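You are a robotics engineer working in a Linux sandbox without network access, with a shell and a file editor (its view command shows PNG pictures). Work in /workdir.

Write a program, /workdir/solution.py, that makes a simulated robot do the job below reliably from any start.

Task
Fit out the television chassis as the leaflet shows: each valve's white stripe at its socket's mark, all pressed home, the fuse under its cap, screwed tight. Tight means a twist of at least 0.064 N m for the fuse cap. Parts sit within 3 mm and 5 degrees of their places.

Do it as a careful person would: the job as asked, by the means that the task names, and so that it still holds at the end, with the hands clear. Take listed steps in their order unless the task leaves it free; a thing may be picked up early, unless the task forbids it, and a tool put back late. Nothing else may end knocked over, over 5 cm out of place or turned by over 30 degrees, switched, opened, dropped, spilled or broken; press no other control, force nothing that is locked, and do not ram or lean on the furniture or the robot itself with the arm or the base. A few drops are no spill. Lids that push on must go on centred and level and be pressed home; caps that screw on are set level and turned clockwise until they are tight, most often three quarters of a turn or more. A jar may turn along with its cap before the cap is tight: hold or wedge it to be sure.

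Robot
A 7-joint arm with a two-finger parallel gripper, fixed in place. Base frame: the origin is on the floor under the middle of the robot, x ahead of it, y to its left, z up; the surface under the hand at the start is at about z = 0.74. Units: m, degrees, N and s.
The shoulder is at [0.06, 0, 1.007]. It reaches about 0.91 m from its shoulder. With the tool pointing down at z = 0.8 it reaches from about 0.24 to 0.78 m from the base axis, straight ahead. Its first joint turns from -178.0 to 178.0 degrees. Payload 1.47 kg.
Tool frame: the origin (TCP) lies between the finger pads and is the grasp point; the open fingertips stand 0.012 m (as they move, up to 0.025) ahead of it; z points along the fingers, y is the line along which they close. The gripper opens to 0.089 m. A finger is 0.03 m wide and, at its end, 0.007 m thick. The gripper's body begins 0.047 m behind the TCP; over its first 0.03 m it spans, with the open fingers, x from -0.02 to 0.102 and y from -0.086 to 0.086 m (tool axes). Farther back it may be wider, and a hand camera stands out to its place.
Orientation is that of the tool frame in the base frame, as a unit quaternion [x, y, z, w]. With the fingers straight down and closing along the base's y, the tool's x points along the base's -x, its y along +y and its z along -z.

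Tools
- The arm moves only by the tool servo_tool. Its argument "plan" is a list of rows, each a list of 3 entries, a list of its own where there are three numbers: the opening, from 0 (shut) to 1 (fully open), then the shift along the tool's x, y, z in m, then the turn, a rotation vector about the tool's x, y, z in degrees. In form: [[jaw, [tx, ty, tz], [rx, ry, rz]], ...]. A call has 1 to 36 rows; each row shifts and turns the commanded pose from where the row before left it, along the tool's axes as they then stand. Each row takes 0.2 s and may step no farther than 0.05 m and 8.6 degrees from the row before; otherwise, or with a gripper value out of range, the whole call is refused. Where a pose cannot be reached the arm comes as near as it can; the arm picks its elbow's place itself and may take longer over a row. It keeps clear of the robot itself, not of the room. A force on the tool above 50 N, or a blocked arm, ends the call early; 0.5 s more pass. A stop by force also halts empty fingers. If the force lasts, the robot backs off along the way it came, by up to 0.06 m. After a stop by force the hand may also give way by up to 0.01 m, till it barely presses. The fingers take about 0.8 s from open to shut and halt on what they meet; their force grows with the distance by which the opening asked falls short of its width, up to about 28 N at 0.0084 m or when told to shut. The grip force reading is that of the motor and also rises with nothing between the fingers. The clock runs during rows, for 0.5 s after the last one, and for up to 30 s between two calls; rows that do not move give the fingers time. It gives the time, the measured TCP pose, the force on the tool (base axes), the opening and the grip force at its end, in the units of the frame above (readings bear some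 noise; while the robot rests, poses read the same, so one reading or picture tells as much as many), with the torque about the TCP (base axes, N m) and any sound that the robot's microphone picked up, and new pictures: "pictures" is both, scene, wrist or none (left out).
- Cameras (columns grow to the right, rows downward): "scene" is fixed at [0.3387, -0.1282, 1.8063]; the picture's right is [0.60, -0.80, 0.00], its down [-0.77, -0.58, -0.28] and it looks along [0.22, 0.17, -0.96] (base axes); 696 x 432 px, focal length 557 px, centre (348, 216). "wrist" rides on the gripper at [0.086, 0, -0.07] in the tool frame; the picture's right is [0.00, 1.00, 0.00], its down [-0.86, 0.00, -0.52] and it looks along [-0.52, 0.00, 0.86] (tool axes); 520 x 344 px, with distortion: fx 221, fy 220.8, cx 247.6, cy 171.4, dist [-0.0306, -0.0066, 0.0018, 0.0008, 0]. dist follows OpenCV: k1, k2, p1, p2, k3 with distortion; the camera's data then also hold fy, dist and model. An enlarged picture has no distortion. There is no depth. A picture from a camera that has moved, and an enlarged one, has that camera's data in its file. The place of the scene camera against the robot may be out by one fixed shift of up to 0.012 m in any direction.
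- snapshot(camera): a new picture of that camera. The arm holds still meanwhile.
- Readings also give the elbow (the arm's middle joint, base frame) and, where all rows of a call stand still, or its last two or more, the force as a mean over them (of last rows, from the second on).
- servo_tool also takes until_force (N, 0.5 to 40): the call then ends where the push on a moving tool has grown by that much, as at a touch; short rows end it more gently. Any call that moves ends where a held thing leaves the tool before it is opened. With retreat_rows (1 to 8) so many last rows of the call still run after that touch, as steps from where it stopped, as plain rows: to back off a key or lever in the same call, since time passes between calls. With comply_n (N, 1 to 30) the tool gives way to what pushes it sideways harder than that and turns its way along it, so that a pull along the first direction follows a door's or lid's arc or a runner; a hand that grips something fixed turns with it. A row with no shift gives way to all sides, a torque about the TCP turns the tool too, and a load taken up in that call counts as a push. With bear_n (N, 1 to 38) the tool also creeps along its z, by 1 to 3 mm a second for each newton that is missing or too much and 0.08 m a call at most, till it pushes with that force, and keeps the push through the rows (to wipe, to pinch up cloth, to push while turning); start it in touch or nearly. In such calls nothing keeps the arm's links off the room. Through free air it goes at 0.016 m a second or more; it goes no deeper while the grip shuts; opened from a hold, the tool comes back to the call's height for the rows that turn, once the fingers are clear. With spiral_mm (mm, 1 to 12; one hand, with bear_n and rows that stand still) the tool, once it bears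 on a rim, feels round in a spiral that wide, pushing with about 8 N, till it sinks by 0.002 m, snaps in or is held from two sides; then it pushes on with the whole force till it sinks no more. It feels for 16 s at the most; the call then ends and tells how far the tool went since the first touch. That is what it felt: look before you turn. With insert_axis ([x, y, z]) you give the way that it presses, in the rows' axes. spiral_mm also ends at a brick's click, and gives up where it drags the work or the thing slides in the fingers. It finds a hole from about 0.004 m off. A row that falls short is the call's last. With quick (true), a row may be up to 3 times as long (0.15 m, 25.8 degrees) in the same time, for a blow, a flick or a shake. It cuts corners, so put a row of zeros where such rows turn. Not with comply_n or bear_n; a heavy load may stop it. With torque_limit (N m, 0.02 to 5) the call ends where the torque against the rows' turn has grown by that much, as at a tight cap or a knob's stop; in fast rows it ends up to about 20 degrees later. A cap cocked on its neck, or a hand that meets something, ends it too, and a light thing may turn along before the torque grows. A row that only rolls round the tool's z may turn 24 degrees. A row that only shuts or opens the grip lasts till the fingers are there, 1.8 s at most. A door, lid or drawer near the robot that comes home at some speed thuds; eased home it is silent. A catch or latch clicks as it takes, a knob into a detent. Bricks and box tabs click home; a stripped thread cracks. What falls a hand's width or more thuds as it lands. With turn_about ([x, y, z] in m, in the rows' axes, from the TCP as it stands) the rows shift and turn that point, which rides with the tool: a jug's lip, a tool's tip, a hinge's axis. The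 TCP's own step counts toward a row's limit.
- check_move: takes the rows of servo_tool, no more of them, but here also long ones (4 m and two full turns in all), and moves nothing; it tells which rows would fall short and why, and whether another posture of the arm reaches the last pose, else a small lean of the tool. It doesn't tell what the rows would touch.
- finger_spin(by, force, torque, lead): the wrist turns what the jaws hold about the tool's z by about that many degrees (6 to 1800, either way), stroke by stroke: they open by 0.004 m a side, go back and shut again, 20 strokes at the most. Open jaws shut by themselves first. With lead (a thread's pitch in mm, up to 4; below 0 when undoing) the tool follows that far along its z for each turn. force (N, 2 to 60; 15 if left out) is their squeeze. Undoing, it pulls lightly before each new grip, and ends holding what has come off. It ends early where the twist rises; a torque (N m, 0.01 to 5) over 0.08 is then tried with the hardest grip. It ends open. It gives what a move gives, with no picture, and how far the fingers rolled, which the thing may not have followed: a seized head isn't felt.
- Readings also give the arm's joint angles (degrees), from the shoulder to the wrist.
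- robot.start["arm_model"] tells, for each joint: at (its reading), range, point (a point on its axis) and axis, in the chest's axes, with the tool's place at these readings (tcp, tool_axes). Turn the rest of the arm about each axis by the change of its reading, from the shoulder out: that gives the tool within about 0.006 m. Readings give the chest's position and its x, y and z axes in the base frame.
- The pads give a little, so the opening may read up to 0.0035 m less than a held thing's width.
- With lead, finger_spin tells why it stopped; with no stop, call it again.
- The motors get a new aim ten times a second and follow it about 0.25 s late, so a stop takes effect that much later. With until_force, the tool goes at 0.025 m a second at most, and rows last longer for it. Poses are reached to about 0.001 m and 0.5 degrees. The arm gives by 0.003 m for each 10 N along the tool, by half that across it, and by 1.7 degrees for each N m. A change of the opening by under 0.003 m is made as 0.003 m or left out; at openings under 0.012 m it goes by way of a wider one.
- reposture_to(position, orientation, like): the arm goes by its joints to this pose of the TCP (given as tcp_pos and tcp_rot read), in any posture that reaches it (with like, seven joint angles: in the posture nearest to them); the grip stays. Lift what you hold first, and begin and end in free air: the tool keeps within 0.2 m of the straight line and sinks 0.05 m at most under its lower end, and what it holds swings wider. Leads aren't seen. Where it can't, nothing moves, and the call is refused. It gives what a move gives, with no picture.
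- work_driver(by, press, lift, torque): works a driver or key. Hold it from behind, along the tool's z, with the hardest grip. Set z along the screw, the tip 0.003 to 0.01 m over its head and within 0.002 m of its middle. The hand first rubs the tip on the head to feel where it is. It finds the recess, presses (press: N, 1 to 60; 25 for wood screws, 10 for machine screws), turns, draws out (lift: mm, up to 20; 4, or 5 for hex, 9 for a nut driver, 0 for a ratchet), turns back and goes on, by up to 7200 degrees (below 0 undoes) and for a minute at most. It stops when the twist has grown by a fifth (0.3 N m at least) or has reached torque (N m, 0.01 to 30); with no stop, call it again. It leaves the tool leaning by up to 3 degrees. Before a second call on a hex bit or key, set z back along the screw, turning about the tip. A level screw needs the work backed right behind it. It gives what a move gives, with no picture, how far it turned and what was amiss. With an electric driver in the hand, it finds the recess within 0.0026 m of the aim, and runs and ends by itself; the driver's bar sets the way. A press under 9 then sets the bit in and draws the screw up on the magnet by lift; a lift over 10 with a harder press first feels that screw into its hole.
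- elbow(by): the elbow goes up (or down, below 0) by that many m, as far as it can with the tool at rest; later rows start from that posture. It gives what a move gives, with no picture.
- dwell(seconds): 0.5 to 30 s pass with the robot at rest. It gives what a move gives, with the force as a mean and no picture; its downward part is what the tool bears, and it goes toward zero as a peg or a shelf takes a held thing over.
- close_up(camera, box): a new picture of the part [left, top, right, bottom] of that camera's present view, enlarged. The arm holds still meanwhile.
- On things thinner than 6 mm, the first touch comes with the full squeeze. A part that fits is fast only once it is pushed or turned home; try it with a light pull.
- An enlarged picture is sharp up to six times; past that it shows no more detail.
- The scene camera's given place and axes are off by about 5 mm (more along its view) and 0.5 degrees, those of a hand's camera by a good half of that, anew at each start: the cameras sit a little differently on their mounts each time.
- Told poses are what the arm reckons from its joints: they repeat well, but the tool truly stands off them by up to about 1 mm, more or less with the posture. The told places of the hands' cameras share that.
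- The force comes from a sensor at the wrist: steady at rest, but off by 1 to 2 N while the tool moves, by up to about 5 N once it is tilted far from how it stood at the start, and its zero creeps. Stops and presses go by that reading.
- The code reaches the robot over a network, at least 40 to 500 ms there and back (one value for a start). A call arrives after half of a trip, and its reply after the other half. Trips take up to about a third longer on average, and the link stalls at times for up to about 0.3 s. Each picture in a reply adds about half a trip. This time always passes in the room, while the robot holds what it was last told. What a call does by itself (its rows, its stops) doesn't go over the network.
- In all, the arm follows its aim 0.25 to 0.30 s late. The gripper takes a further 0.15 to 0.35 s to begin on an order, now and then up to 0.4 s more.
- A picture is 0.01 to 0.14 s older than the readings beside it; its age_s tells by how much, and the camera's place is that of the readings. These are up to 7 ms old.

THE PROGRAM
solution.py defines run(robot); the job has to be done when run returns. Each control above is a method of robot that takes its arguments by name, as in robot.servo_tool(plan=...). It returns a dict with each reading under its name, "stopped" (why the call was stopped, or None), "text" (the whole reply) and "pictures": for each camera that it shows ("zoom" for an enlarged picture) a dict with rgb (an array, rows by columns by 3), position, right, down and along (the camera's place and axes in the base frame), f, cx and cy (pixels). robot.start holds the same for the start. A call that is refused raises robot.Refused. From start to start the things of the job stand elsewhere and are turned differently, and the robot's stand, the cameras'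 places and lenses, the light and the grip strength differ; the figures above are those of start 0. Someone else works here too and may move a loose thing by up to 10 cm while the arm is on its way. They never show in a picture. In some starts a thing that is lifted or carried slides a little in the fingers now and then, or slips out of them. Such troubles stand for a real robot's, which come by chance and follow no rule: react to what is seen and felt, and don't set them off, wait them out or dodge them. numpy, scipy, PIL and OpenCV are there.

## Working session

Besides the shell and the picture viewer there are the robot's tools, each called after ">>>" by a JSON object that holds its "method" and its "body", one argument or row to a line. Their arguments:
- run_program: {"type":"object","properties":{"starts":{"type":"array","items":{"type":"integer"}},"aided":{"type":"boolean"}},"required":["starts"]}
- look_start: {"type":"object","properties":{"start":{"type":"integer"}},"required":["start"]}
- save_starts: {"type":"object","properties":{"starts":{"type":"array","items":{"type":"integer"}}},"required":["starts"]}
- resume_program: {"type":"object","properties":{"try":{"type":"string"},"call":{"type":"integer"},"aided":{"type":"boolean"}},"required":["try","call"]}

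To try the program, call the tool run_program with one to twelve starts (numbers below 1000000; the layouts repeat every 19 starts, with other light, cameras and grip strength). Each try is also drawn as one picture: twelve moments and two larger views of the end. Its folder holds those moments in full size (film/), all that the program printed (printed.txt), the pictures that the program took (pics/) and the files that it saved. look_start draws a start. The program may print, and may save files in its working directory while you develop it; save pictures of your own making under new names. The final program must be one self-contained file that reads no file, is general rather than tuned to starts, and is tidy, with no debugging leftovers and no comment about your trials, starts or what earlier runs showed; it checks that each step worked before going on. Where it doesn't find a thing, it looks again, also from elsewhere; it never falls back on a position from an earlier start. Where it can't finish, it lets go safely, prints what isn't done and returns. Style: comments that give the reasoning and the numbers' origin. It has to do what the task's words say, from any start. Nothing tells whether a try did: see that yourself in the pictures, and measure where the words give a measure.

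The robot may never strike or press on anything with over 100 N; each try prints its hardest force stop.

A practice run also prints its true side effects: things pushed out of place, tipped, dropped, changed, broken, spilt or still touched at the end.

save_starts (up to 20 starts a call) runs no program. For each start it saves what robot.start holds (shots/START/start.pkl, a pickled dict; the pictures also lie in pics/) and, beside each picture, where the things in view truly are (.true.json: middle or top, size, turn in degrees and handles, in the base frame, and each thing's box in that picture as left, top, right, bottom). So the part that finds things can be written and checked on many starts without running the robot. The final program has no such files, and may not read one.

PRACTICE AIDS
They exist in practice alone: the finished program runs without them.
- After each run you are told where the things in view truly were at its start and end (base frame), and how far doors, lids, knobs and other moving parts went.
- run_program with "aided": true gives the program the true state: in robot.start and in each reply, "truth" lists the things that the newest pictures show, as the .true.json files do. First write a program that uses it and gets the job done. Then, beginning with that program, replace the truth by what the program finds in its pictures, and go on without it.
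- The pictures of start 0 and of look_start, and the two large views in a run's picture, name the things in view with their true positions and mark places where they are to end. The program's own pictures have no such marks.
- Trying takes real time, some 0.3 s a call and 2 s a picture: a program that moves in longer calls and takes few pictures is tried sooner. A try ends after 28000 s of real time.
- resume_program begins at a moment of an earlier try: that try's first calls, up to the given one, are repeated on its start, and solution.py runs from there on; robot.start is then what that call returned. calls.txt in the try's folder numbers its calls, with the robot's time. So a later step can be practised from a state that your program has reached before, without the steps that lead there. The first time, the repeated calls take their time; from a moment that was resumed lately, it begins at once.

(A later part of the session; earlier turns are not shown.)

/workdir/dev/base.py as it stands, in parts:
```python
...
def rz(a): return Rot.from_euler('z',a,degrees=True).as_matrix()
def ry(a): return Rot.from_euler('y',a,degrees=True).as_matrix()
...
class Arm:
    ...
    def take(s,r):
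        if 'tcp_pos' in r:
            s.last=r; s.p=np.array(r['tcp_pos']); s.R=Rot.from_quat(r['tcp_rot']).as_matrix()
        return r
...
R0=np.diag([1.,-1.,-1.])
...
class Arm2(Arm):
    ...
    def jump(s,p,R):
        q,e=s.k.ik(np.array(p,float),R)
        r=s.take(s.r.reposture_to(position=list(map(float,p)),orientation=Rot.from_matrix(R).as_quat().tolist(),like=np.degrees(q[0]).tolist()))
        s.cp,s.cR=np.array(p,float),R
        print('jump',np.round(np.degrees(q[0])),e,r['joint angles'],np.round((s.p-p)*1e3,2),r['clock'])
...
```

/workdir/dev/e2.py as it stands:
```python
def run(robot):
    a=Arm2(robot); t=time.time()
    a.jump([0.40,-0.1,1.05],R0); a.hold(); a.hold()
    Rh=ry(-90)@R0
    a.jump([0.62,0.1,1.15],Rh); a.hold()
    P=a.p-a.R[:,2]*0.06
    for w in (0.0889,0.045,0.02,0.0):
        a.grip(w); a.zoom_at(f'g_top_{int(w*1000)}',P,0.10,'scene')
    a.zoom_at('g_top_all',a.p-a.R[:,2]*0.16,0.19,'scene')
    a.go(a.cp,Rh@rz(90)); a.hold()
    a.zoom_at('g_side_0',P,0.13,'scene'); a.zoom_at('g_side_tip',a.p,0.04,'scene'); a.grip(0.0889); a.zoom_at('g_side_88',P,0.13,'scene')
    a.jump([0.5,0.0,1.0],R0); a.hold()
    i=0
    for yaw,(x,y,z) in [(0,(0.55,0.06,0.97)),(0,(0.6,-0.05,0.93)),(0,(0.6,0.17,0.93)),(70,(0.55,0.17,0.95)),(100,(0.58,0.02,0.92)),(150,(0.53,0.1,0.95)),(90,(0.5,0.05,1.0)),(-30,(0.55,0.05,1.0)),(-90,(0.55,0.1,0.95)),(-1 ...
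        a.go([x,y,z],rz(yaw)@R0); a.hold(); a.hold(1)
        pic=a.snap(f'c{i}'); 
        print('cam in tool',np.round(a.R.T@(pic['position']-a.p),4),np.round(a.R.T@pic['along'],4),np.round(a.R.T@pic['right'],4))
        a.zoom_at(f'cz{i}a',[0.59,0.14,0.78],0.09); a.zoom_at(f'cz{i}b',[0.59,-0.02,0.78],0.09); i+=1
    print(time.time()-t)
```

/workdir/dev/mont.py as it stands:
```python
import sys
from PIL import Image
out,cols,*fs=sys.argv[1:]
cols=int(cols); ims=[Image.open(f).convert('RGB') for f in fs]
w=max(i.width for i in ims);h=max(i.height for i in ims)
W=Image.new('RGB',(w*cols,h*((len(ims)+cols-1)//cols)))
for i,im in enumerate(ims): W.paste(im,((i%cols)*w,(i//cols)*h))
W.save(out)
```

View /workdir/dev/m.png

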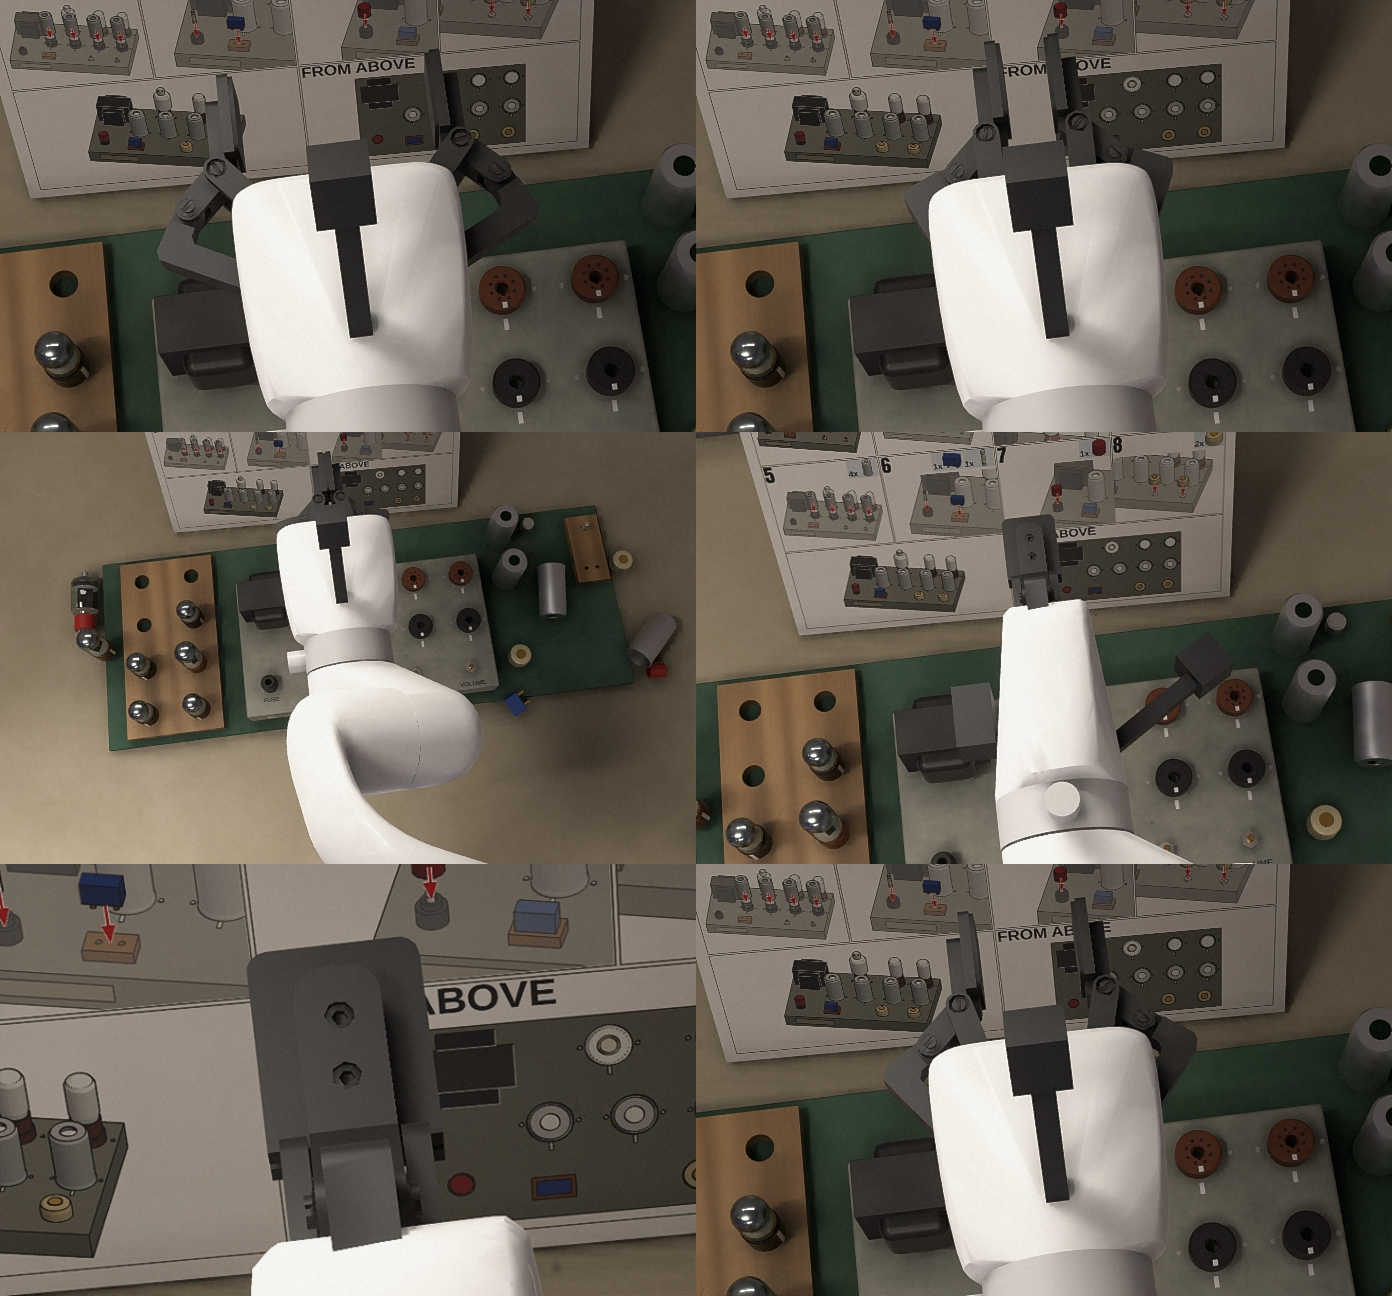

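```bash
cd /workdir; cat > dev/rect.py <<'EOF'
import pickle,numpy as np,cv2
def proj(pic,P):
    c=(np.asarray(P)-pic['position'])@np.array([pic['right'],pic['down'],pic['along']]).T
    x,y=c[...,0]/c[...,2],c[...,1]/c[...,2]
    if 'dist' in pic:
        k1,k2,p1,p2,k3=pic['dist']; r=x*x+y*y; g=1+k1*r+k2*r*r+k3*r**3
        x,y=x*g+2*p1*x*y+p2*(r+2*x*x),y*g+p1*(r+2*y*y)+2*p2*x*y
    return np.stack([pic['cx']+pic['f']*x,pic['cy']+pic.get('fy',pic['f'])*y],-1)
def rect(pic,O,U,V,ur,vr,s=4000,grid=0.01):
    u=np.arange(ur[0],ur[1],1/s);v=np.arange(vr[1],vr[0],-1/s)
    P=np.array(O)+u[None,:,None]*np.array(U)+v[:,None,None]*np.array(V)
    m=proj(pic,P).astype(np.float32)
    im=cv2.remap(pic['rgb'],m[...,0],m[...,1],cv2.INTER_LINEAR)
    im=(255*(im/255.)**.7).astype(np.uint8)
    if grid:
        o=im.copy()
        for a in np.arange(np.ceil(ur[0]/grid),ur[1]/grid):
            x=int(round((a*grid-ur[0])*s)); cv2.line(o,(x,0),(x,len(v)),(0,255,255),1); cv2.putText(im,f'{a*grid*1000:.0f}',(x+1,10),0,.35,(255,255,0));cv2.putText(o,f'{a*grid*1000:.0f}',(x+1,10),0,.35,(255,255,0))
        for a in np.arange(np.ceil(vr[0]/grid),vr[1]/grid):
            y=int(round((vr[1]-a*grid)*s)); cv2.line(o,(0,y),(len(u),y),(0,255,255),1); cv2.putText(im,f'{a*grid*1000:.0f}',(1,y-1),0,.35,(255,255,0));cv2.putText(o,f'{a*grid*1000:.0f}',(1,y-1),0,.35,(255,255,0))
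        im=cv2.addWeighted(im,.7,o,.3,0)
    return im
EOF
python3 - <<'EOF'
import sys; sys.path.insert(0,'dev')
from rect import *
ims=[]
for n,ax in (('g_top_88',1),('g_top_20',1),('g_side_0',0)):
    p=pickle.load(open(f'runs/005_start1/{n}.pkl','rb'))
    ims.append(rect(p,p['tcp'],p['R'][:,ax],p['R'][:,2],(-.1,.1) if ax else (-.06,.14),(-.19,.04),s=2800))
cv2.imwrite('dev/m.png',np.hstack(ims)[...,::-1])
s=open('dev/e2.py').read()
i=s.index("    a.jump([0.40");j=s.index("    a.jump([0.5,0.0,1.0]")
open('dev/e2.py','w').write(s[:i]+s[j:])
EOF
cat dev/base.py dev/e2.py > solution.py
```

```text
(no output)
```

View /workdir/dev/m.png

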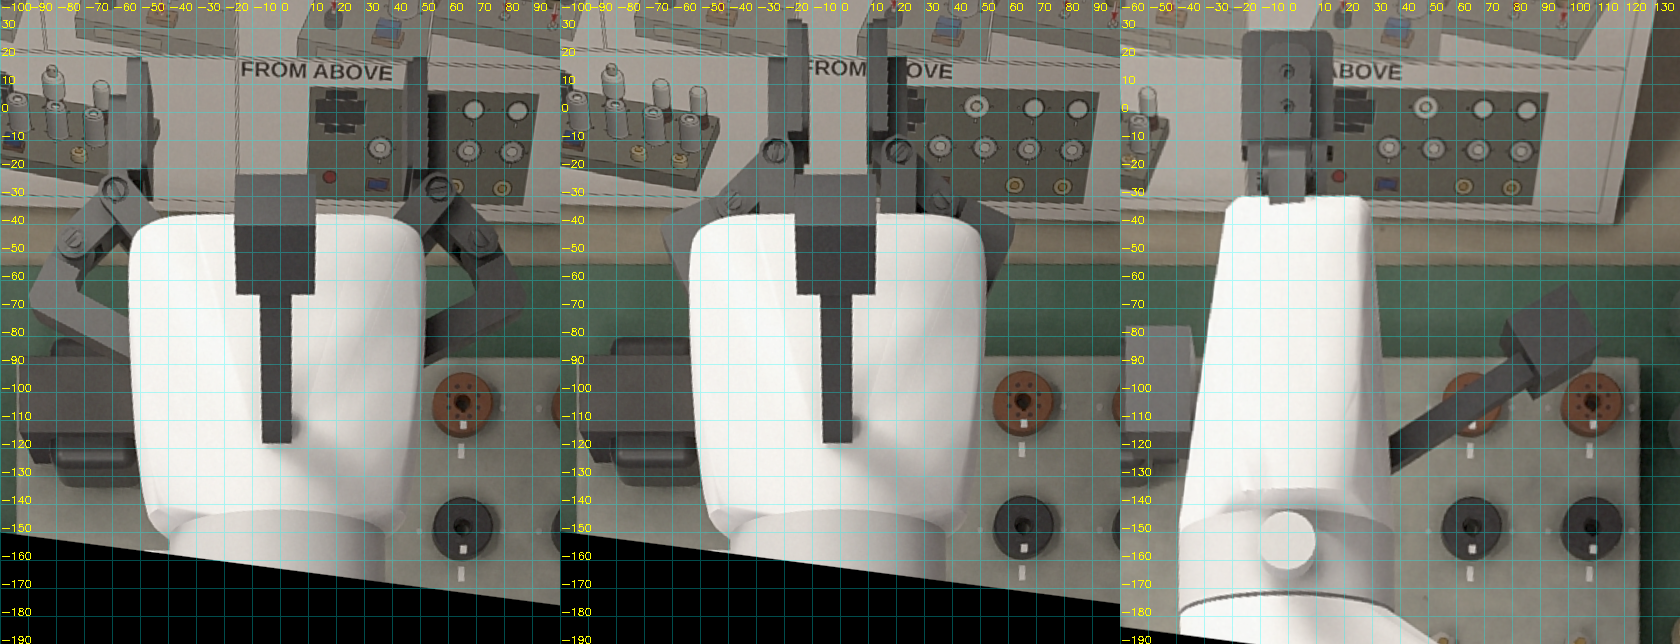

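>>> {"method": "run_program", "body": {
  "starts": [1]
}}

```text
start 1: the program ran to its end; ended at 50 s after 62 calls; force stops 0; side effects: none; picture: runs/006_start1/film.png
truly, at the start (base frame, m): short valve middle [0.496, 0.31, 0.783], turned -90.0 degrees; short valve middle [0.56, 0.38, 0.783], turned -90.0 degrees; short valve middle [0.624, 0.31, 0.783], turned -30.0 degrees; short valve middle [0.496, 0.38, 0.783], turned -90.0 degrees; tall valve middle [0.56, 0.31, 0.794], turned -140.0 degrees; tall valve middle [0.594, 0.436, 0.792], turned -20.0 degrees; fat valve middle [0.665, 0.462, 0.759], turned 89.0 degrees; screening can middle [0.512, -0.32, 0.763], turned -142.0 degrees; screening can middle [0.597, -0.195, 0.767], turned 167.0 degrees; screening can middle [0.632, -0.137, 0.784], turned -90.0 degrees; screening can middle [0.697, -0.137, 0.784], turned -90.0 degrees; valve top cap middle [0.705, -0.181, 0.756], turned -139.0 degrees; round knob middle [0.634, -0.308, 0.749], turned -85.0 degrees; round knob middle [0.514, -0.135, 0.757], turned 95.0 degrees; voltage selector middle [0.451, -0.121, 0.753], turned -152.0 degrees; fuse cap middle [0.47, -0.321, 0.751], turned -5.0 degrees
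truly, at the end (base frame, m): cartridge fuse middle [0.687, -0.26, 0.764], turned -90.0 degrees; short valve middle [0.496, 0.31, 0.783], turned -90.0 degrees; short valve middle [0.56, 0.38, 0.783], turned -90.0 degrees; short valve middle [0.624, 0.31, 0.783], turned -30.0 degrees; short valve middle [0.496, 0.38, 0.783], turned -90.0 degrees; tall valve middle [0.56, 0.31, 0.794], turned -140.0 degrees; tall valve middle [0.594, 0.436, 0.792], turned -20.0 degrees; fat valve middle [0.665, 0.462, 0.759], turned 89.0 degrees; screening can middle [0.512, -0.32, 0.763], turned -142.0 degrees; screening can middle [0.597, -0.195, 0.767], turned 167.0 degrees; screening can middle [0.632, -0.137, 0.784], turned -90.0 degrees; screening can middle [0.697, -0.137, 0.784], turned -90.0 degrees; valve top cap middle [0.705, -0.181, 0.756], turned -139.0 degrees; round knob middle [0.634, -0.308, 0.749], turned -85.0 degrees; round knob middle [0.514, -0.135, 0.757], turned 95.0 degrees; voltage selector middle [0.451, -0.121, 0.753], turned -152.0 degrees
[0.1, 0.0, 0.0] w 0.0888 None 23.5
  hold err [-0.2 -0.6  0.3] [0.06 0.25 0.14] [0.2, 0.1, 0.0] [-7.3, 12.4, 10.2, 109.7, -2.5, 58.3, -96.2] 25.2
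  hold err [-0.2 -0.5  0.4] [0.07 0.09 0.14] [0.1, -0.1, 0.0] [-7.3, 12.3, 10.2, 109.7, -2.5, 58.3, -96.2] 26.0
cam in tool [ 0.0858 -0.0002 -0.0708] [-0.5169 -0.002   0.856 ] [-4.0000e-04  1.0001e+00  2.2000e-03]
go [0.53 0.1  0.95] err mm [-0.3  0.2 -0.3] deg [-0.17 -0.19  0.09] F [-0.1, 0.0, 0.1] w 0.0888 None 28.6
  hold err [ 0.1 -0.3 -0.3] [-0.06 -0.22 -0.13] [0.0, -0.1, 0.0] [-5.1, 3.1, 17.4, 116.5, -1.2, 60.5, -137.0] 29.6
  hold err [ 0.  -0.3 -0.3] [-0.06 -0.22 -0.13] [-0.1, 0.0, 0.0] [-5.1, 3.1, 17.5, 116.5, -1.2, 60.5, -137.0] 30.4
cam in tool [ 0.086  -0.0005 -0.0711] [-5.157e-01 -5.000e-04  8.568e-01] [0.e+00 1.e+00 6.e-04]
go [0.5  0.05 1.  ] err mm [-0.4 -0.3  0.3] deg [0. 0. 0.] F [-0.2, 0.0, -0.1] w 0.0888 None 33.1
  hold err [-0.2  0.   0.1] [0.   0.16 0.16] [-0.1, 0.0, 0.0] [-8.3, -6.4, 14.1, 118.3, 1.7, 68.0, -85.0] 34.0
  hold err [-0.2  0.   0.1] [0.   0.16 0.16] [-0.1, 0.0, 0.0] [-8.3, -6.4, 14.1, 118.3, 1.7, 68.0, -85.0] 34.8
cam in tool [ 0.0858 -0.0003 -0.0706] [-5.168e-01  2.000e-04  8.561e-01] [-3.e-04  1.e+00 -4.e-04]
go [0.55 0.05 1.  ] err mm [0. 0. 0.] deg [-0.11  0.03 -0.13] F [0.0, 0.0, 0.1] w 0.0888 None 38.9
  hold err [-0.1 -0.1  0.2] [-0.17 -0.19 -0.02] [0.0, 0.1, 0.1] [-8.3, 3.2, 14.6, 107.8, -1.0, 69.0, 36.5] 39.9
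  hold err [-0.1 -0.1  0.2] [-0.17 -0.19 -0.02] [-0.2, 0.1, 0.1] [-8.3, 3.2, 14.6, 107.8, -1.0, 69.0, 36.5] 40.7
cam in tool [ 0.0865  0.0003 -0.0708] [-5.190e-01  5.000e-04  8.548e-01] [0.001 1.    0.   ]
go [0.55 0.1  0.95] err mm [ 0.2 -0.4  0. ] deg [ 0.08  0.08 -0.32] F [0.0, -0.1, 0.3] w 0.0888 None 43.4
  hold err [-0.3 -0.2  0.1] [ 0.16  0.   -0.16] [0.0, -0.1, 0.1] [-2.2, 6.8, 14.3, 111.9, -1.8, 61.6, 102.9] 44.4
  hold err [-0.2 -0.2  0.1] [ 0.16  0.   -0.16] [-0.3, -0.1, 0.0] [-2.2, 6.8, 14.3, 111.9, -1.8, 61.6, 102.9] 45.1
cam in tool [ 0.0866  0.0002 -0.071 ] [-0.5164  0.0019  0.8564] [ 0.0015  1.     -0.0013]
go [0.55 0.   0.95] err mm [-0.8 -0.6  0.2] deg [ 0.19 -0.18 -0.23] F [0.2, 0.0, 0.1] w 0.0888 None 47.7
  hold err [-0.7 -0.1  0.1] [ 0.23 -0.28 -0.01] [0.2, 0.0, 0.3] [-6.3, 4.5, 6.4, 114.5, -0.4, 60.7, 140.3] 48.6
  hold err [-0.7 -0.1  0.2] [ 0.23 -0.28 -0.01] [0.0, 0.0, 0.3] [-6.3, 4.5, 6.4, 114.5, -0.4, 60.7, 140.3] 49.4
cam in tool [ 0.0867 -0.0004 -0.0707] [-5.157e-01  4.000e-04  8.568e-01] [-3.e-04  1.e+00 -6.e-04]
26.689913034439087
```

```bash
cd /workdir; python3 - <<'EOF'
import sys; sys.path.insert(0,'dev')
from rect import *
ims=[]
for n in ('cz0a','cz0b'):
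    p=pickle.load(open(f'runs/006_start1/{n}.pkl','rb'))
    ims.append(rect(p,[0,0,0.785],[0,-1,0],[1,0,0],(-.27,-0.05) if n[-1]=='a' else (-0.08,0.14),(.48,.70),s=3200))
cv2.imwrite('dev/m.png',np.hstack(ims)[...,::-1])
EOF
```

```text
(no output)
```

View /workdir/dev/m.png

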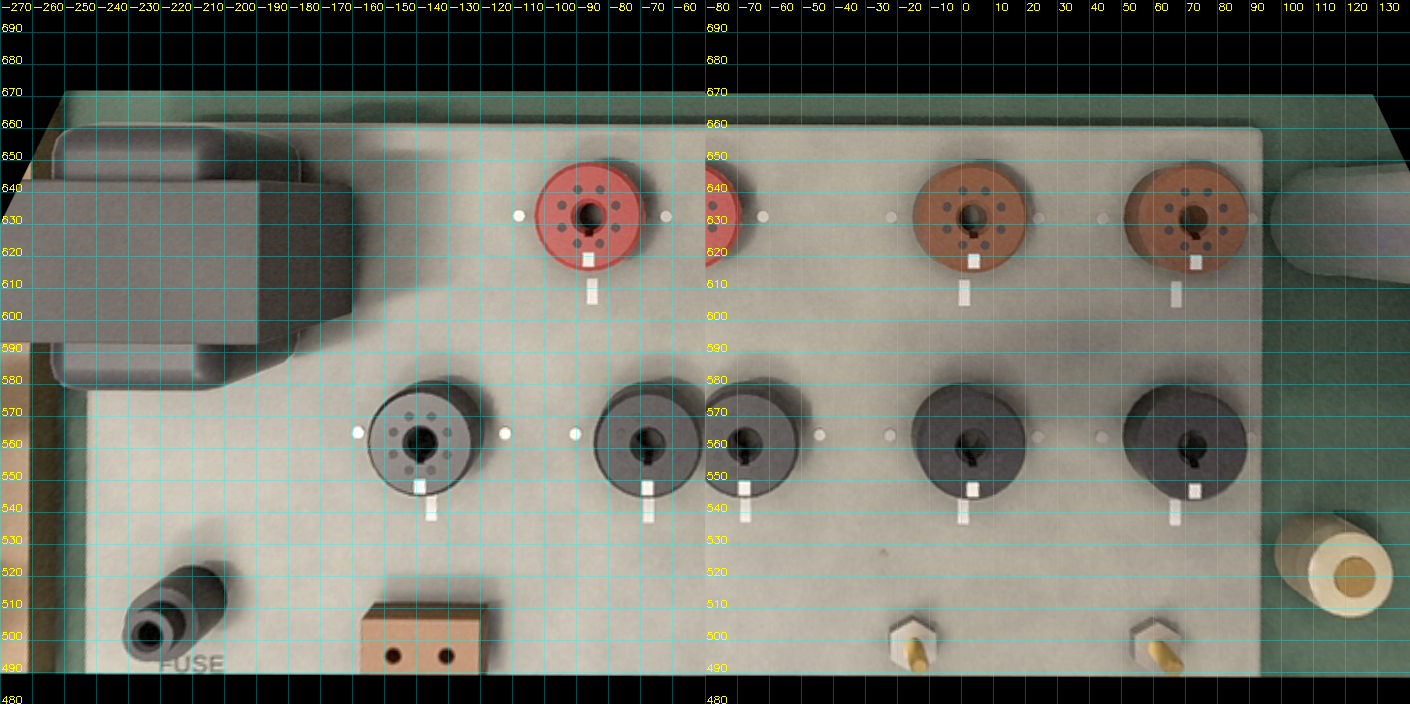

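```bash
cd /workdir; cat > dev/ba.py <<'EOF'
import sys; sys.path.insert(0,'dev')
from rect import *
from scipy.optimize import least_squares
from scipy.spatial.transform import Rotation as Rot
import glob
run=sys.argv[1]
pics=[pickle.load(open(f,'rb')) for f in sorted(glob.glob(run+'/cz*.pkl'))]
ids=[f.split('cz')[1][0] for f in sorted(glob.glob(run+'/cz*.pkl'))]
S=[(0.563,0.135),(0.563,0.067),(0.563,-0.001),(0.563,-0.069),(0.632,0.085),(0.632,-0.001),(0.632,-0.069)]
X=np.array([[x-0.014,y,0.795] for x,y in S]+[[x-0.023,y,0.783] for x,y in S])
def cam(pic,e):
    d=dict(pic); A=np.array([pic['right'],pic['down'],pic['along']])
    d['position']=pic['position']+e[:3]@A
    d['right'],d['down'],d['along']=Rot.from_rotvec(e[3:6]).as_matrix().T@A
    d['f']=pic['f']*(1+e[6]); d['cx']=pic['cx']+e[7];d['cy']=pic['cy']+e[7]
    return d
def mark(pic,P,h):
    s=10000; g=np.arange(-h,h,1/s)
    Q=P+np.stack(np.broadcast_arrays(g[:,None],g[None,:],0),-1)
    m=proj(pic,Q).astype(np.float32); H,W=pic['rgb'].shape[:2]
    if m.min()<1 or m[...,0].max()>W-2 or m[...,1].max()>H-2: return None
    im=cv2.remap(pic['rgb'].min(2).astype(np.float32),m[...,0]-.5,m[...,1]-.5,cv2.INTER_LINEAR)
    lo=np.median(im); hi=np.percentile(im,98)
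    if hi-lo<15: return None
    n,l,st,c=cv2.connectedComponentsWithStats((im>(lo+hi)/2).astype(np.uint8))
    ok=[i for i in range(1,n) if 800<st[i,4]<3600 and st[i,0]>0 and st[i,1]>0 and st[i,0]+st[i,2]<len(g) and st[i,1]+st[i,3]<len(g)]
    if not ok: return None
    i=min(ok,key=lambda i:np.hypot(*(c[i]-len(g)/2)))
    return proj(pic,P+[c[i][1]/s-h,c[i][0]/s-h,0])
e=np.zeros(8)
for it,h in enumerate((0.008,0.007,0.006,0.006)):
    obs=[(k,j,uv) for k,p in enumerate(pics) for j in range(len(X)) if (uv:=mark(cam(p,e),X[j],h if j>=7 else h*.7)) is not None]
    def res(v):
        ee=np.r_[v[:6],0,0]; cs=[cam(p,ee) for p in pics]; XX=v[6:].reshape(-1,3)
        return np.concatenate([(proj(cs[k],XX[j])-uv)/cs[k]['f']*((XX[j]-cs[k]['position'])@cs[k]['along'])*1e3 for k,j,uv in obs]+[v[:3]*10])
    r=least_squares(res,np.r_[e[:6],X.ravel()],loss='soft_l1',f_scale=.3,x_scale=1e-3)
    e[:6]=r.x[:6]; X=r.x[6:].reshape(-1,3)
    print(len(obs),'rms mm',np.sqrt(np.median(r.fun**2))*1.48,np.round(e[:3]*1e3,2),np.round(np.degrees(e[3:6]),3))
print(np.round(X*1e3,2))
f=r.fun[:-3].reshape(-1,2)
for k in range(len(pics)):
    m=np.array([o[0]==k for o in obs])
    if m.any(): print(ids[k],m.sum(),np.round(np.median(f[m],0),2),np.round(f[m].std(0),2))
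pickle.dump(e,open(run+'/cal.pkl','wb'))
EOF
python3 dev/ba.py runs/006_start1
```

```text
175 rms mm 0.13570560428186146 [ 1.42  3.64 -5.58] [ 0.021 -0.102 -0.422]
180 rms mm 0.14066498205262135 [ 1.43  2.26 -3.48] [-0.002 -0.103 -0.419]
180 rms mm 0.14393879970991977 [ 1.43  2.26 -3.48] [-0.002 -0.103 -0.419]
180 rms mm 0.14281071830009343 [ 1.43  2.28 -3.52] [-0.002 -0.103 -0.419]
[[551.3  134.64 801.65]
 [551.28  66.69 801.62]
 [551.3   -1.23 801.6 ]
 [551.28 -67.17 801.72]
 [619.26  84.67 801.54]
 [619.25  -1.27 801.55]
 [619.24 -67.23 801.48]
 [540.37 134.58 790.03]
 [540.25  66.69 790.06]
 [540.2   -1.11 790.07]
 [540.22 -67.03 790.03]
 [608.34  84.68 789.77]
 [608.37  -1.2  789.8 ]
 [608.31 -67.14 789.82]]
0 6 [-0.11  0.05] [0.05 0.06]
0 12 [-0.03  0.08] [0.06 0.08]
1 10 [0.1  0.16] [0.17 0.44]
1 11 [0.07 0.1 ] [0.14 0.5 ]
2 7 [ 0.17 -0.17] [0.16 0.52]
2 12 [-0.11 -0.15] [0.17 0.31]
3 6 [-0.08  0.04] [0.05 0.12]
3 8 [-0.15  0.1 ] [0.08 0.12]
4 13 [-0.07 -0.1 ] [0.12 0.04]
4 8 [-0.03  0.01] [0.13 0.05]
5 8 [ 0.11 -0.14] [0.06 0.05]
5 12 [ 0.11 -0.08] [0.08 0.05]
6 6 [0.11 0.05] [0.1  0.03]
6 9 [0.06 0.24] [0.09 0.03]
7 6 [ 0.01 -0.04] [0.03 0.06]
7 12 [ 0.01 -0.08] [0.03 0.06]
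8 6 [ 0.01 -0.02] [0.09 0.04]
8 10 [-0.04 -0.11] [0.1  0.05]
9 6 [0.01 0.15] [0.08 0.03]
9 12 [-0.07  0.18] [0.11 0.06]
```

```bash
cd /workdir; df -h . | tail -1
cat > dev/e3.py <<'EOF'
import json
def cam_pose(C,az,tilt):
    R=rz(az)@ry(-tilt)@R0
    return np.array(C)-R@[0.086,0,-0.07],R
def run(robot):
    a=Arm2(robot); t=time.time(); tags=[]
    tr=robot.start['truth']
    seen={}
    def go(p,R):
        rows=a.rows(p,R,1.0)+[[1.0,[0,0,0],[0,0,0]]]
        for i in range(0,len(rows),36): r=a.take(robot.servo_tool(plan=rows[i:i+36]))
        if np.linalg.norm(a.p-p)>0.004: print('short',p,a.p,r['text']); a.cp,a.cR=a.p.copy(),a.R.copy()
    def shot(tag,box):
        box=np.clip(box,0,[508,332,520,344]); box[2:]=np.maximum(box[2:],box[:2]+12)
        r=robot.close_up(camera='wrist',box=[int(b) for b in box]); tags.append([tag,a.last['tcp_pos'],a.last['tcp_rot'],r.get('truth')])
    def at(tag,P,half):
        q=a.R.T@(np.array(P)-a.p)-[0.086,0,-0.07]
        c=np.array([[0,1,0],[-.856,0,-.517],[-.517,0,.856]])@q
        u,v,h=247.6+221*c[0]/c[2],171.4+221*c[1]/c[2],221*half/c[2]
        shot(tag,np.array([u-h*1.5,v-h,u+h*1.5,v+h]))
    s=[x for x in tr if x['name']=='short valve' and x['tilt']==0]
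    o=np.array(max(s,key=lambda x:x['centre'][0])['centre'])-[0.624,0.31,0.783]
    p,R=cam_pose([0.55,0.0,1.22],0,22); a.jump(p,R); shot('high',np.array([0,0,520,344])); shot('high',np.array([93,0,403,205]))
    C0=np.array([0.585,0.06,0.795])+o
    for az,tilt,d in [(0,0,(0,0)),(0,40,(0,0)),(90,25,(0,0)),(150,10,(0,0)),(0,-15,(0,0)),(-90,25,(0,0)),(-150,10,(0,0))]:
        R=rz(az)@ry(-tilt)@R0; ray=R@[-.284,0,.959]; C=C0-ray*0.25
        if az in (150,-150): go(a.cp,rz(az*.6)@R0)
        go(C-R@[0.086,0,-0.07],R); at('cal',C0,0.085)
        if az in (150,-150): go(a.cp,rz(az*.3)@R0)
    for i,dx in enumerate((-0.18,0,0.16)):
        for dy in np.linspace(-0.48,0.48,7)[::1-2*(i%2)]:
            C=C0+[dx,dy,0]; C[2]=1.10; r=np.hypot(C[0]-.06,C[1]); az=np.degrees(np.arctan2(C[1],C[0]-.06)); tilt=16.5
            if r>0.78: tilt+=np.degrees(np.arctan2(r-.78,.36)); C[:2]=[.06,0]+(C[:2]-[.06,0])*.78/r
            go(*cam_pose(C,az*.5,tilt)); shot('survey',np.array([93,0,403,205]))
    things={}
    for tg in tags:
        for x in tg[3] or []: things[(x['name'],tuple(np.round(x['centre'],2)))]=x
    things=sorted(things.values(),key=lambda x:-x['centre'][1])
    for k,x in enumerate(things):
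        P=np.array(x['centre']); az0=np.degrees(np.arctan2(P[1],P[0]-.06)); r=np.hypot(P[0]-.06,P[1])
        for lean,da in ((0,0),(32,130),(32,-130)):
            v=rz(az0+da)@[np.sin(np.radians(lean)),0,np.cos(np.radians(lean))]
            C=P+v*0.24; 
            if np.hypot(C[0]-.06,C[1])>0.8: C[:2]=[.06,0]+(C[:2]-[.06,0])*.8/np.hypot(C[0]-.06,C[1])
            C[2]=max(C[2],0.99)
            ray=(P-C)/np.linalg.norm(P-C); Rb=rz(az0)@ry(-16.5)@R0
            w=np.cross([0,0,-1],ray); R=Rot.from_rotvec(w/max(1e-9,np.linalg.norm(w))*np.arcsin(np.linalg.norm(w))*.8).as_matrix()@Rb
            go(C-R@[0.086,0,-0.07],R); at(f'part{k}',P,max(x['size'])*.5+0.022)
    json.dump({'tags':[g[:3] for g in tags],'things':things,'o':o.tolist()},open('tags.json','w'))
    print(len(things),time.time()-t)
EOF
cat dev/base.py dev/e3.py > solution.py
```

```text
/dev/vda        252G  1.5G   80G   2% /
```

>>> {"method": "run_program", "body": {
  "starts": [0,3],
  "aided": true
}}

```text
start 0: the program ran to its end; ended at 194 s after 165 calls; force stops 0; side effects: none; picture: runs/007_start0/film.png
truly, at the start (base frame, m): short valve middle [0.496, 0.31, 0.783], turned -90.0 degrees; short valve middle [0.574, 0.433, 0.762], turned -145.0 degrees; short valve middle [0.624, 0.31, 0.783], turned -30.0 degrees; short valve middle [0.393, 0.407, 0.754], turned -1.0 degrees; tall valve middle [0.575, 0.258, 0.789], turned -75.0 degrees; tall valve middle [0.624, 0.38, 0.794], turned -90.0 degrees; fat valve middle [0.668, 0.47, 0.761], turned -174.0 degrees; screening can middle [0.535, -0.203, 0.767], turned 125.0 degrees; screening can middle [0.639, -0.215, 0.767], turned 175.0 degrees; screening can middle [0.707, -0.056, 0.767], turned 168.0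 degrees; screening can middle [0.706, 0.113, 0.767], turned 164.0 degrees; valve top cap middle [0.742, -0.185, 0.749], turned 81.0 degrees; round knob middle [0.594, -0.153, 0.757], turned 156.0 degrees; round knob middle [0.538, -0.286, 0.757], turned -55.0 degrees; voltage selector middle [0.725, -0.304, 0.751], turned 88.0 degrees; fuse cap middle [0.481, -0.246, 0.759], turned 72.0 degrees
truly, at the end (base frame, m): cartridge fuse middle [0.687, -0.26, 0.764], turned -90.0 degrees; short valve middle [0.496, 0.31, 0.783], turned -90.0 degrees; short valve middle [0.574, 0.433, 0.762], turned -145.0 degrees; short valve middle [0.624, 0.31, 0.783], turned -30.0 degrees; short valve middle [0.393, 0.407, 0.754], turned -1.0 degrees; tall valve middle [0.575, 0.258, 0.789], turned -75.0 degrees; tall valve middle [0.624, 0.38, 0.794], turned -90.0 degrees; fat valve middle [0.668, 0.47, 0.761], turned -174.0 degrees; screening can middle [0.535, -0.203, 0.767], turned 125.0 degrees; screening can middle [0.639, -0.215, 0.767], turned 175.0 degrees; screening can middle [0.707, -0.056, 0.767], turned 168.0 degrees; screening can middle [0.706, 0.113, 0.767], turned 164.0 degrees; valve top cap middle [0.742, -0.185, 0.749], turned 81.0 degrees; round knob middle [0.594, -0.153, 0.757], turned 156.0 degrees; round knob middle [0.538, -0.286, 0.757], turned -55.0 degrees; voltage selector middle [0.725, -0.304, 0.751], turned 88.0 degrees
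jump [ -0. -25.   0. 123.   0.  60.  -0.] [4.06090273e-16] [0.0, -24.9, 0.2, 122.9, -0.1, 60.2, 0.1] [-0.08  0.9   0.02] 3.4
short [0.68232115 0.36291407 1.00788031] [0.6831 0.3448 1.0071] clock: 78.9
tcp_pos: [0.6831, 0.3448, 1.0071]
tcp_rot: [0.982, 0.122, 0.146, -0.018]
wrist_force: [-0.2, -0.2, -0.1]
ft_torque: [0.02, -0.03, 0.0]
grip_width: 0.0888
finger_force: 0.1
joint angles: [175.5, -65.6, -90.5, 58.8, -79.8, 89.3, 41.2]
elbow: [0.3299, 0.0311, 1.1279]
out of reach, approached as far as the arm can: row 4 (row 4: joint 1 at its end (1 is at the shoulder); short by 0.018 m and 1.0 degrees)
joints allow a turn about the tool's z of: [130.0, -210.0]
chest position: [0.0001, 0.0, 1.007]
chest axes: [[1.0, -0.0001, 0.0], [0.0001, 1.0, 0.0], [0.0, 0.0, 1.0]]
short [0.6367488  0.47047232 0.99578862] [0.674  0.3695 1.0048] clock: 80.9
tcp_pos: [0.674, 0.3695, 1.0048]
tcp_rot: [0.976, 0.127, 0.175, -0.023]
wrist_force: [-0.2, -0.2, -0.3]
ft_torque: [0.01, -0.05, 0.0]
grip_width: 0.0888
finger_force: 0.1
joint angles: [175.1, -66.9, -88.3, 63.4, -84.3, 87.2, 45.0]
elbow: [0.332, 0.0301, 1.123]
out of reach, approached as far as the arm can: row 1 (row 1: joint 1 at its end (1 is at the shoulder); short by 0.015 m and 2.0 degrees)
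joints allow a turn about the tool's z of: [130.0, -220.0]
chest position: [0.0001, -0.0001, 1.007]
chest axes: [[1.0, 0.0, 0.0], [0.0, 1.0, 0.0001], [0.0, -0.0001, 1.0]]
short [ 0.39993901 -0.21766669  0.89000984] [ 0.398  -0.2143  0.8886] clock: 159.5
tcp_pos: [0.398, -0.2143, 0.8886]
tcp_rot: [0.925, -0.214, 0.298, -0.101]
wrist_force: [-0.8, -0.2, -0.3]
ft_torque: [0.02, -0.12, 0.01]
grip_width: 0.0888
finger_force: 0.0
joint angles: [30.3, -70.2, -83.4, 154.8, -74.2, 38.2, 29.6]
elbow: [-0.1501, -0.1832, 1.112]
joints allow a turn about the tool's z of: [230.0, -210.0]
chest position: [-0.0, 0.0, 1.007]
chest axes: [[1.0, -0.0001, 0.0], [0.0001, 1.0, 0.0], [0.0, 0.0, 1.0]]
17 94.74380135536194

start 3: the program ran to its end; ended at 157 s after 159 calls; force stops 0; side effects: none; picture: runs/007_start3/film.png
truly, at the start (base frame, m): cartridge fuse middle [0.687, -0.26, 0.764], turned -90.0 degrees; short valve middle [0.496, 0.31, 0.783], turned -90.0 degrees; short valve middle [0.528, 0.435, 0.762], turned 74.0 degrees; short valve middle [0.624, 0.31, 0.783], turned -30.0 degrees; short valve middle [0.475, 0.464, 0.758], turned 80.0 degrees; tall valve middle [0.56, 0.31, 0.794], turned -140.0 degrees; tall valve middle [0.626, 0.459, 0.759], turned 11.0 degrees; fat valve middle [0.748, 0.405, 0.758], turned -2.0 degrees; screening can middle [0.545, -0.203, 0.767], turned -178.0 degrees; screening can middle [0.579, -0.306, 0.764], turned -90.0 degrees; screening can middle [0.707, 0.022, 0.767], turned -39.0 degrees; screening can middle [0.676, -0.134, 0.767], turned -105.0 degrees; valve top cap middle [0.763, -0.194, 0.748], turned -23.0 degrees; round knob middle [0.614, -0.214, 0.757], turned -113.0 degrees; round knob middle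 [0.666, -0.304, 0.749], turned 144.0 degrees; voltage selector middle [0.726, -0.278, 0.755], turned -84.0 degrees
truly, at the end (base frame, m): cartridge fuse middle [0.687, -0.26, 0.764], turned -90.0 degrees; short valve middle [0.496, 0.31, 0.783], turned -90.0 degrees; short valve middle [0.528, 0.435, 0.762], turned 74.0 degrees; short valve middle [0.624, 0.31, 0.783], turned -30.0 degrees; short valve middle [0.475, 0.464, 0.758], turned 80.0 degrees; tall valve middle [0.56, 0.31, 0.794], turned -140.0 degrees; tall valve middle [0.626, 0.459, 0.759], turned 11.0 degrees; fat valve middle [0.748, 0.405, 0.758], turned -2.0 degrees; screening can middle [0.545, -0.203, 0.767], turned -178.0 degrees; screening can middle [0.579, -0.306, 0.764], turned -90.0 degrees; screening can middle [0.707, 0.022, 0.767], turned -39.0 degrees; screening can middle [0.676, -0.134, 0.767], turned -105.0 degrees; valve top cap middle [0.763, -0.194, 0.748], turned -23.0 degrees; round knob middle [0.614, -0.214, 0.757], turned -113.0 degrees; round knob middle [0.666, -0.304, 0.749], turned 144.0 degrees; voltage selector middle [0.726, -0.278, 0.755], turned -84.0 degrees
jump [  0. -25.   0. 123.  -0.  60.   0.] [3.94013112e-16] [-1.4, -25.4, 1.1, 123.6, 0.6, 59.5, -0.5] [-0.38 -0.1  -0.38] 3.6
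short [0.68232115 0.36291407 1.00788031] [0.6826 0.3456 1.0074] clock: 69.6
tcp_pos: [0.6826, 0.3456, 1.0074]
tcp_rot: [0.982, 0.119, 0.147, -0.017]
wrist_force: [0.0, -0.1, 0.2]
ft_torque: [0.02, 0.02, -0.01]
grip_width: 0.0889
finger_force: 0.0
joint angles: [175.6, -65.4, -90.7, 58.8, -79.9, 89.4, 41.6]
elbow: [0.33, 0.0321, 1.1281]
out of reach, approached as far as the arm can: row 4 (row 4: joint 1 at its end (1 is at the shoulder); short by 0.018 m and 1.0 degrees)
joints allow a turn about the tool's z of: [130.0, -210.0]
chest position: [0.0, -0.0001, 1.0068]
chest axes: [[1.0, 0.0, 0.0], [0.0, 1.0, 0.0], [0.0, 0.0, 1.0]]
short [0.6367488  0.47047232 0.99578862] [0.6723 0.374  1.0044] clock: 70.5
tcp_pos: [0.6723, 0.374, 1.0044]
tcp_rot: [0.976, 0.125, 0.177, -0.024]
wrist_force: [0.1, 0.0, -0.2]
ft_torque: [0.02, 0.02, 0.01]
grip_width: 0.0889
finger_force: 0.0
joint angles: [175.3, -67.2, -88.0, 63.8, -84.9, 87.1, 45.8]
elbow: [0.333, 0.0299, 1.1219]
out of reach, approached as far as the arm can: row 1 (row 1: joint 1 at its end (1 is at the shoulder); short by 0.013 m and 1.0 degrees)
joints allow a turn about the tool's z of: [130.0, -220.0]
chest position: [0.0, -0.0001, 1.0068]
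chest axes: [[1.0, 0.0, 0.0], [0.0, 1.0, 0.0], [0.0, 0.0, 1.0]]
short [ 0.66825163 -0.25389482  0.9034573 ] [ 0.6712 -0.2541  0.9005] clock: 143.2
tcp_pos: [0.6712, -0.2541, 0.9005]
tcp_rot: [0.971, -0.193, 0.14, 0.025]
wrist_force: [0.2, 0.1, 0.3]
ft_torque: [-0.02, 0.04, 0.0]
grip_width: 0.0889
finger_force: 0.1
joint angles: [107.8, -56.6, -106.8, 89.0, -64.1, 62.5, 33.2]
elbow: [0.1851, -0.2249, 1.1559]
joints allow a turn about the tool's z of: [170.0, -210.0]
chest position: [0.0001, -0.0001, 1.0068]
chest axes: [[1.0, 0.0002, 0.0], [-0.0002, 1.0, 0.0], [0.0, 0.0, 1.0]]
16 84.25530552864075
```

```bash
cd /workdir; ls runs; ls runs/*start3/pics | head -8
```

```text
002_start1
003_start1
004_start1
005_start1
006_start1
007_start0
007_start3
000_scene.json
000_scene.png
000_wrist.json
000_wrist.png
002_zoom.json
002_zoom.png
003_zoom.json
003_zoom.png
```

```bash
cd /workdir; cat > dev/data.py <<'EOF'
import json,glob,numpy as np
from PIL import Image
def load(run):
    T=json.load(open(run+'/tags.json')); out=[]
    for f,tg in zip(sorted(glob.glob(run+'/pics/*_zoom.png')),T['tags']):
        d=json.load(open(f[:-4]+'.json')); d={k:(np.array(v) if isinstance(v,list) else v) for k,v in d.items()}
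        d['rgb']=np.array(Image.open(f).convert('RGB')); d['tag']=tg[0]; d['file']=f; out.append(d)
    return out,T
EOF
python3 - <<'EOF'
import sys; sys.path.insert(0,'dev')
from data import *
import cv2
P,T=load('runs/007_start0')
s=[p['rgb'] for p in P if p['tag'] in('survey',)]
print([p['rgb'].shape for p in P[:12]],P[9].keys())
s=[cv2.resize(x,(520,344)) for x in s[7:19]]
cv2.imwrite('dev/m.png',np.vstack([np.hstack(s[i:i+3]) for i in range(0,12,3)])[...,::-1])
EOF
```

```text
[(347, 520, 3), (347, 520, 3), (347, 520, 3), (347, 520, 3), (347, 520, 3), (347, 520, 3), (347, 520, 3), (347, 520, 3), (347, 520, 3), (347, 520, 3), (347, 520, 3), (347, 520, 3)] dict_keys(['position', 'right', 'down', 'along', 'f', 'cx', 'cy', 'age_s', 'rgb', 'tag', 'file'])
```

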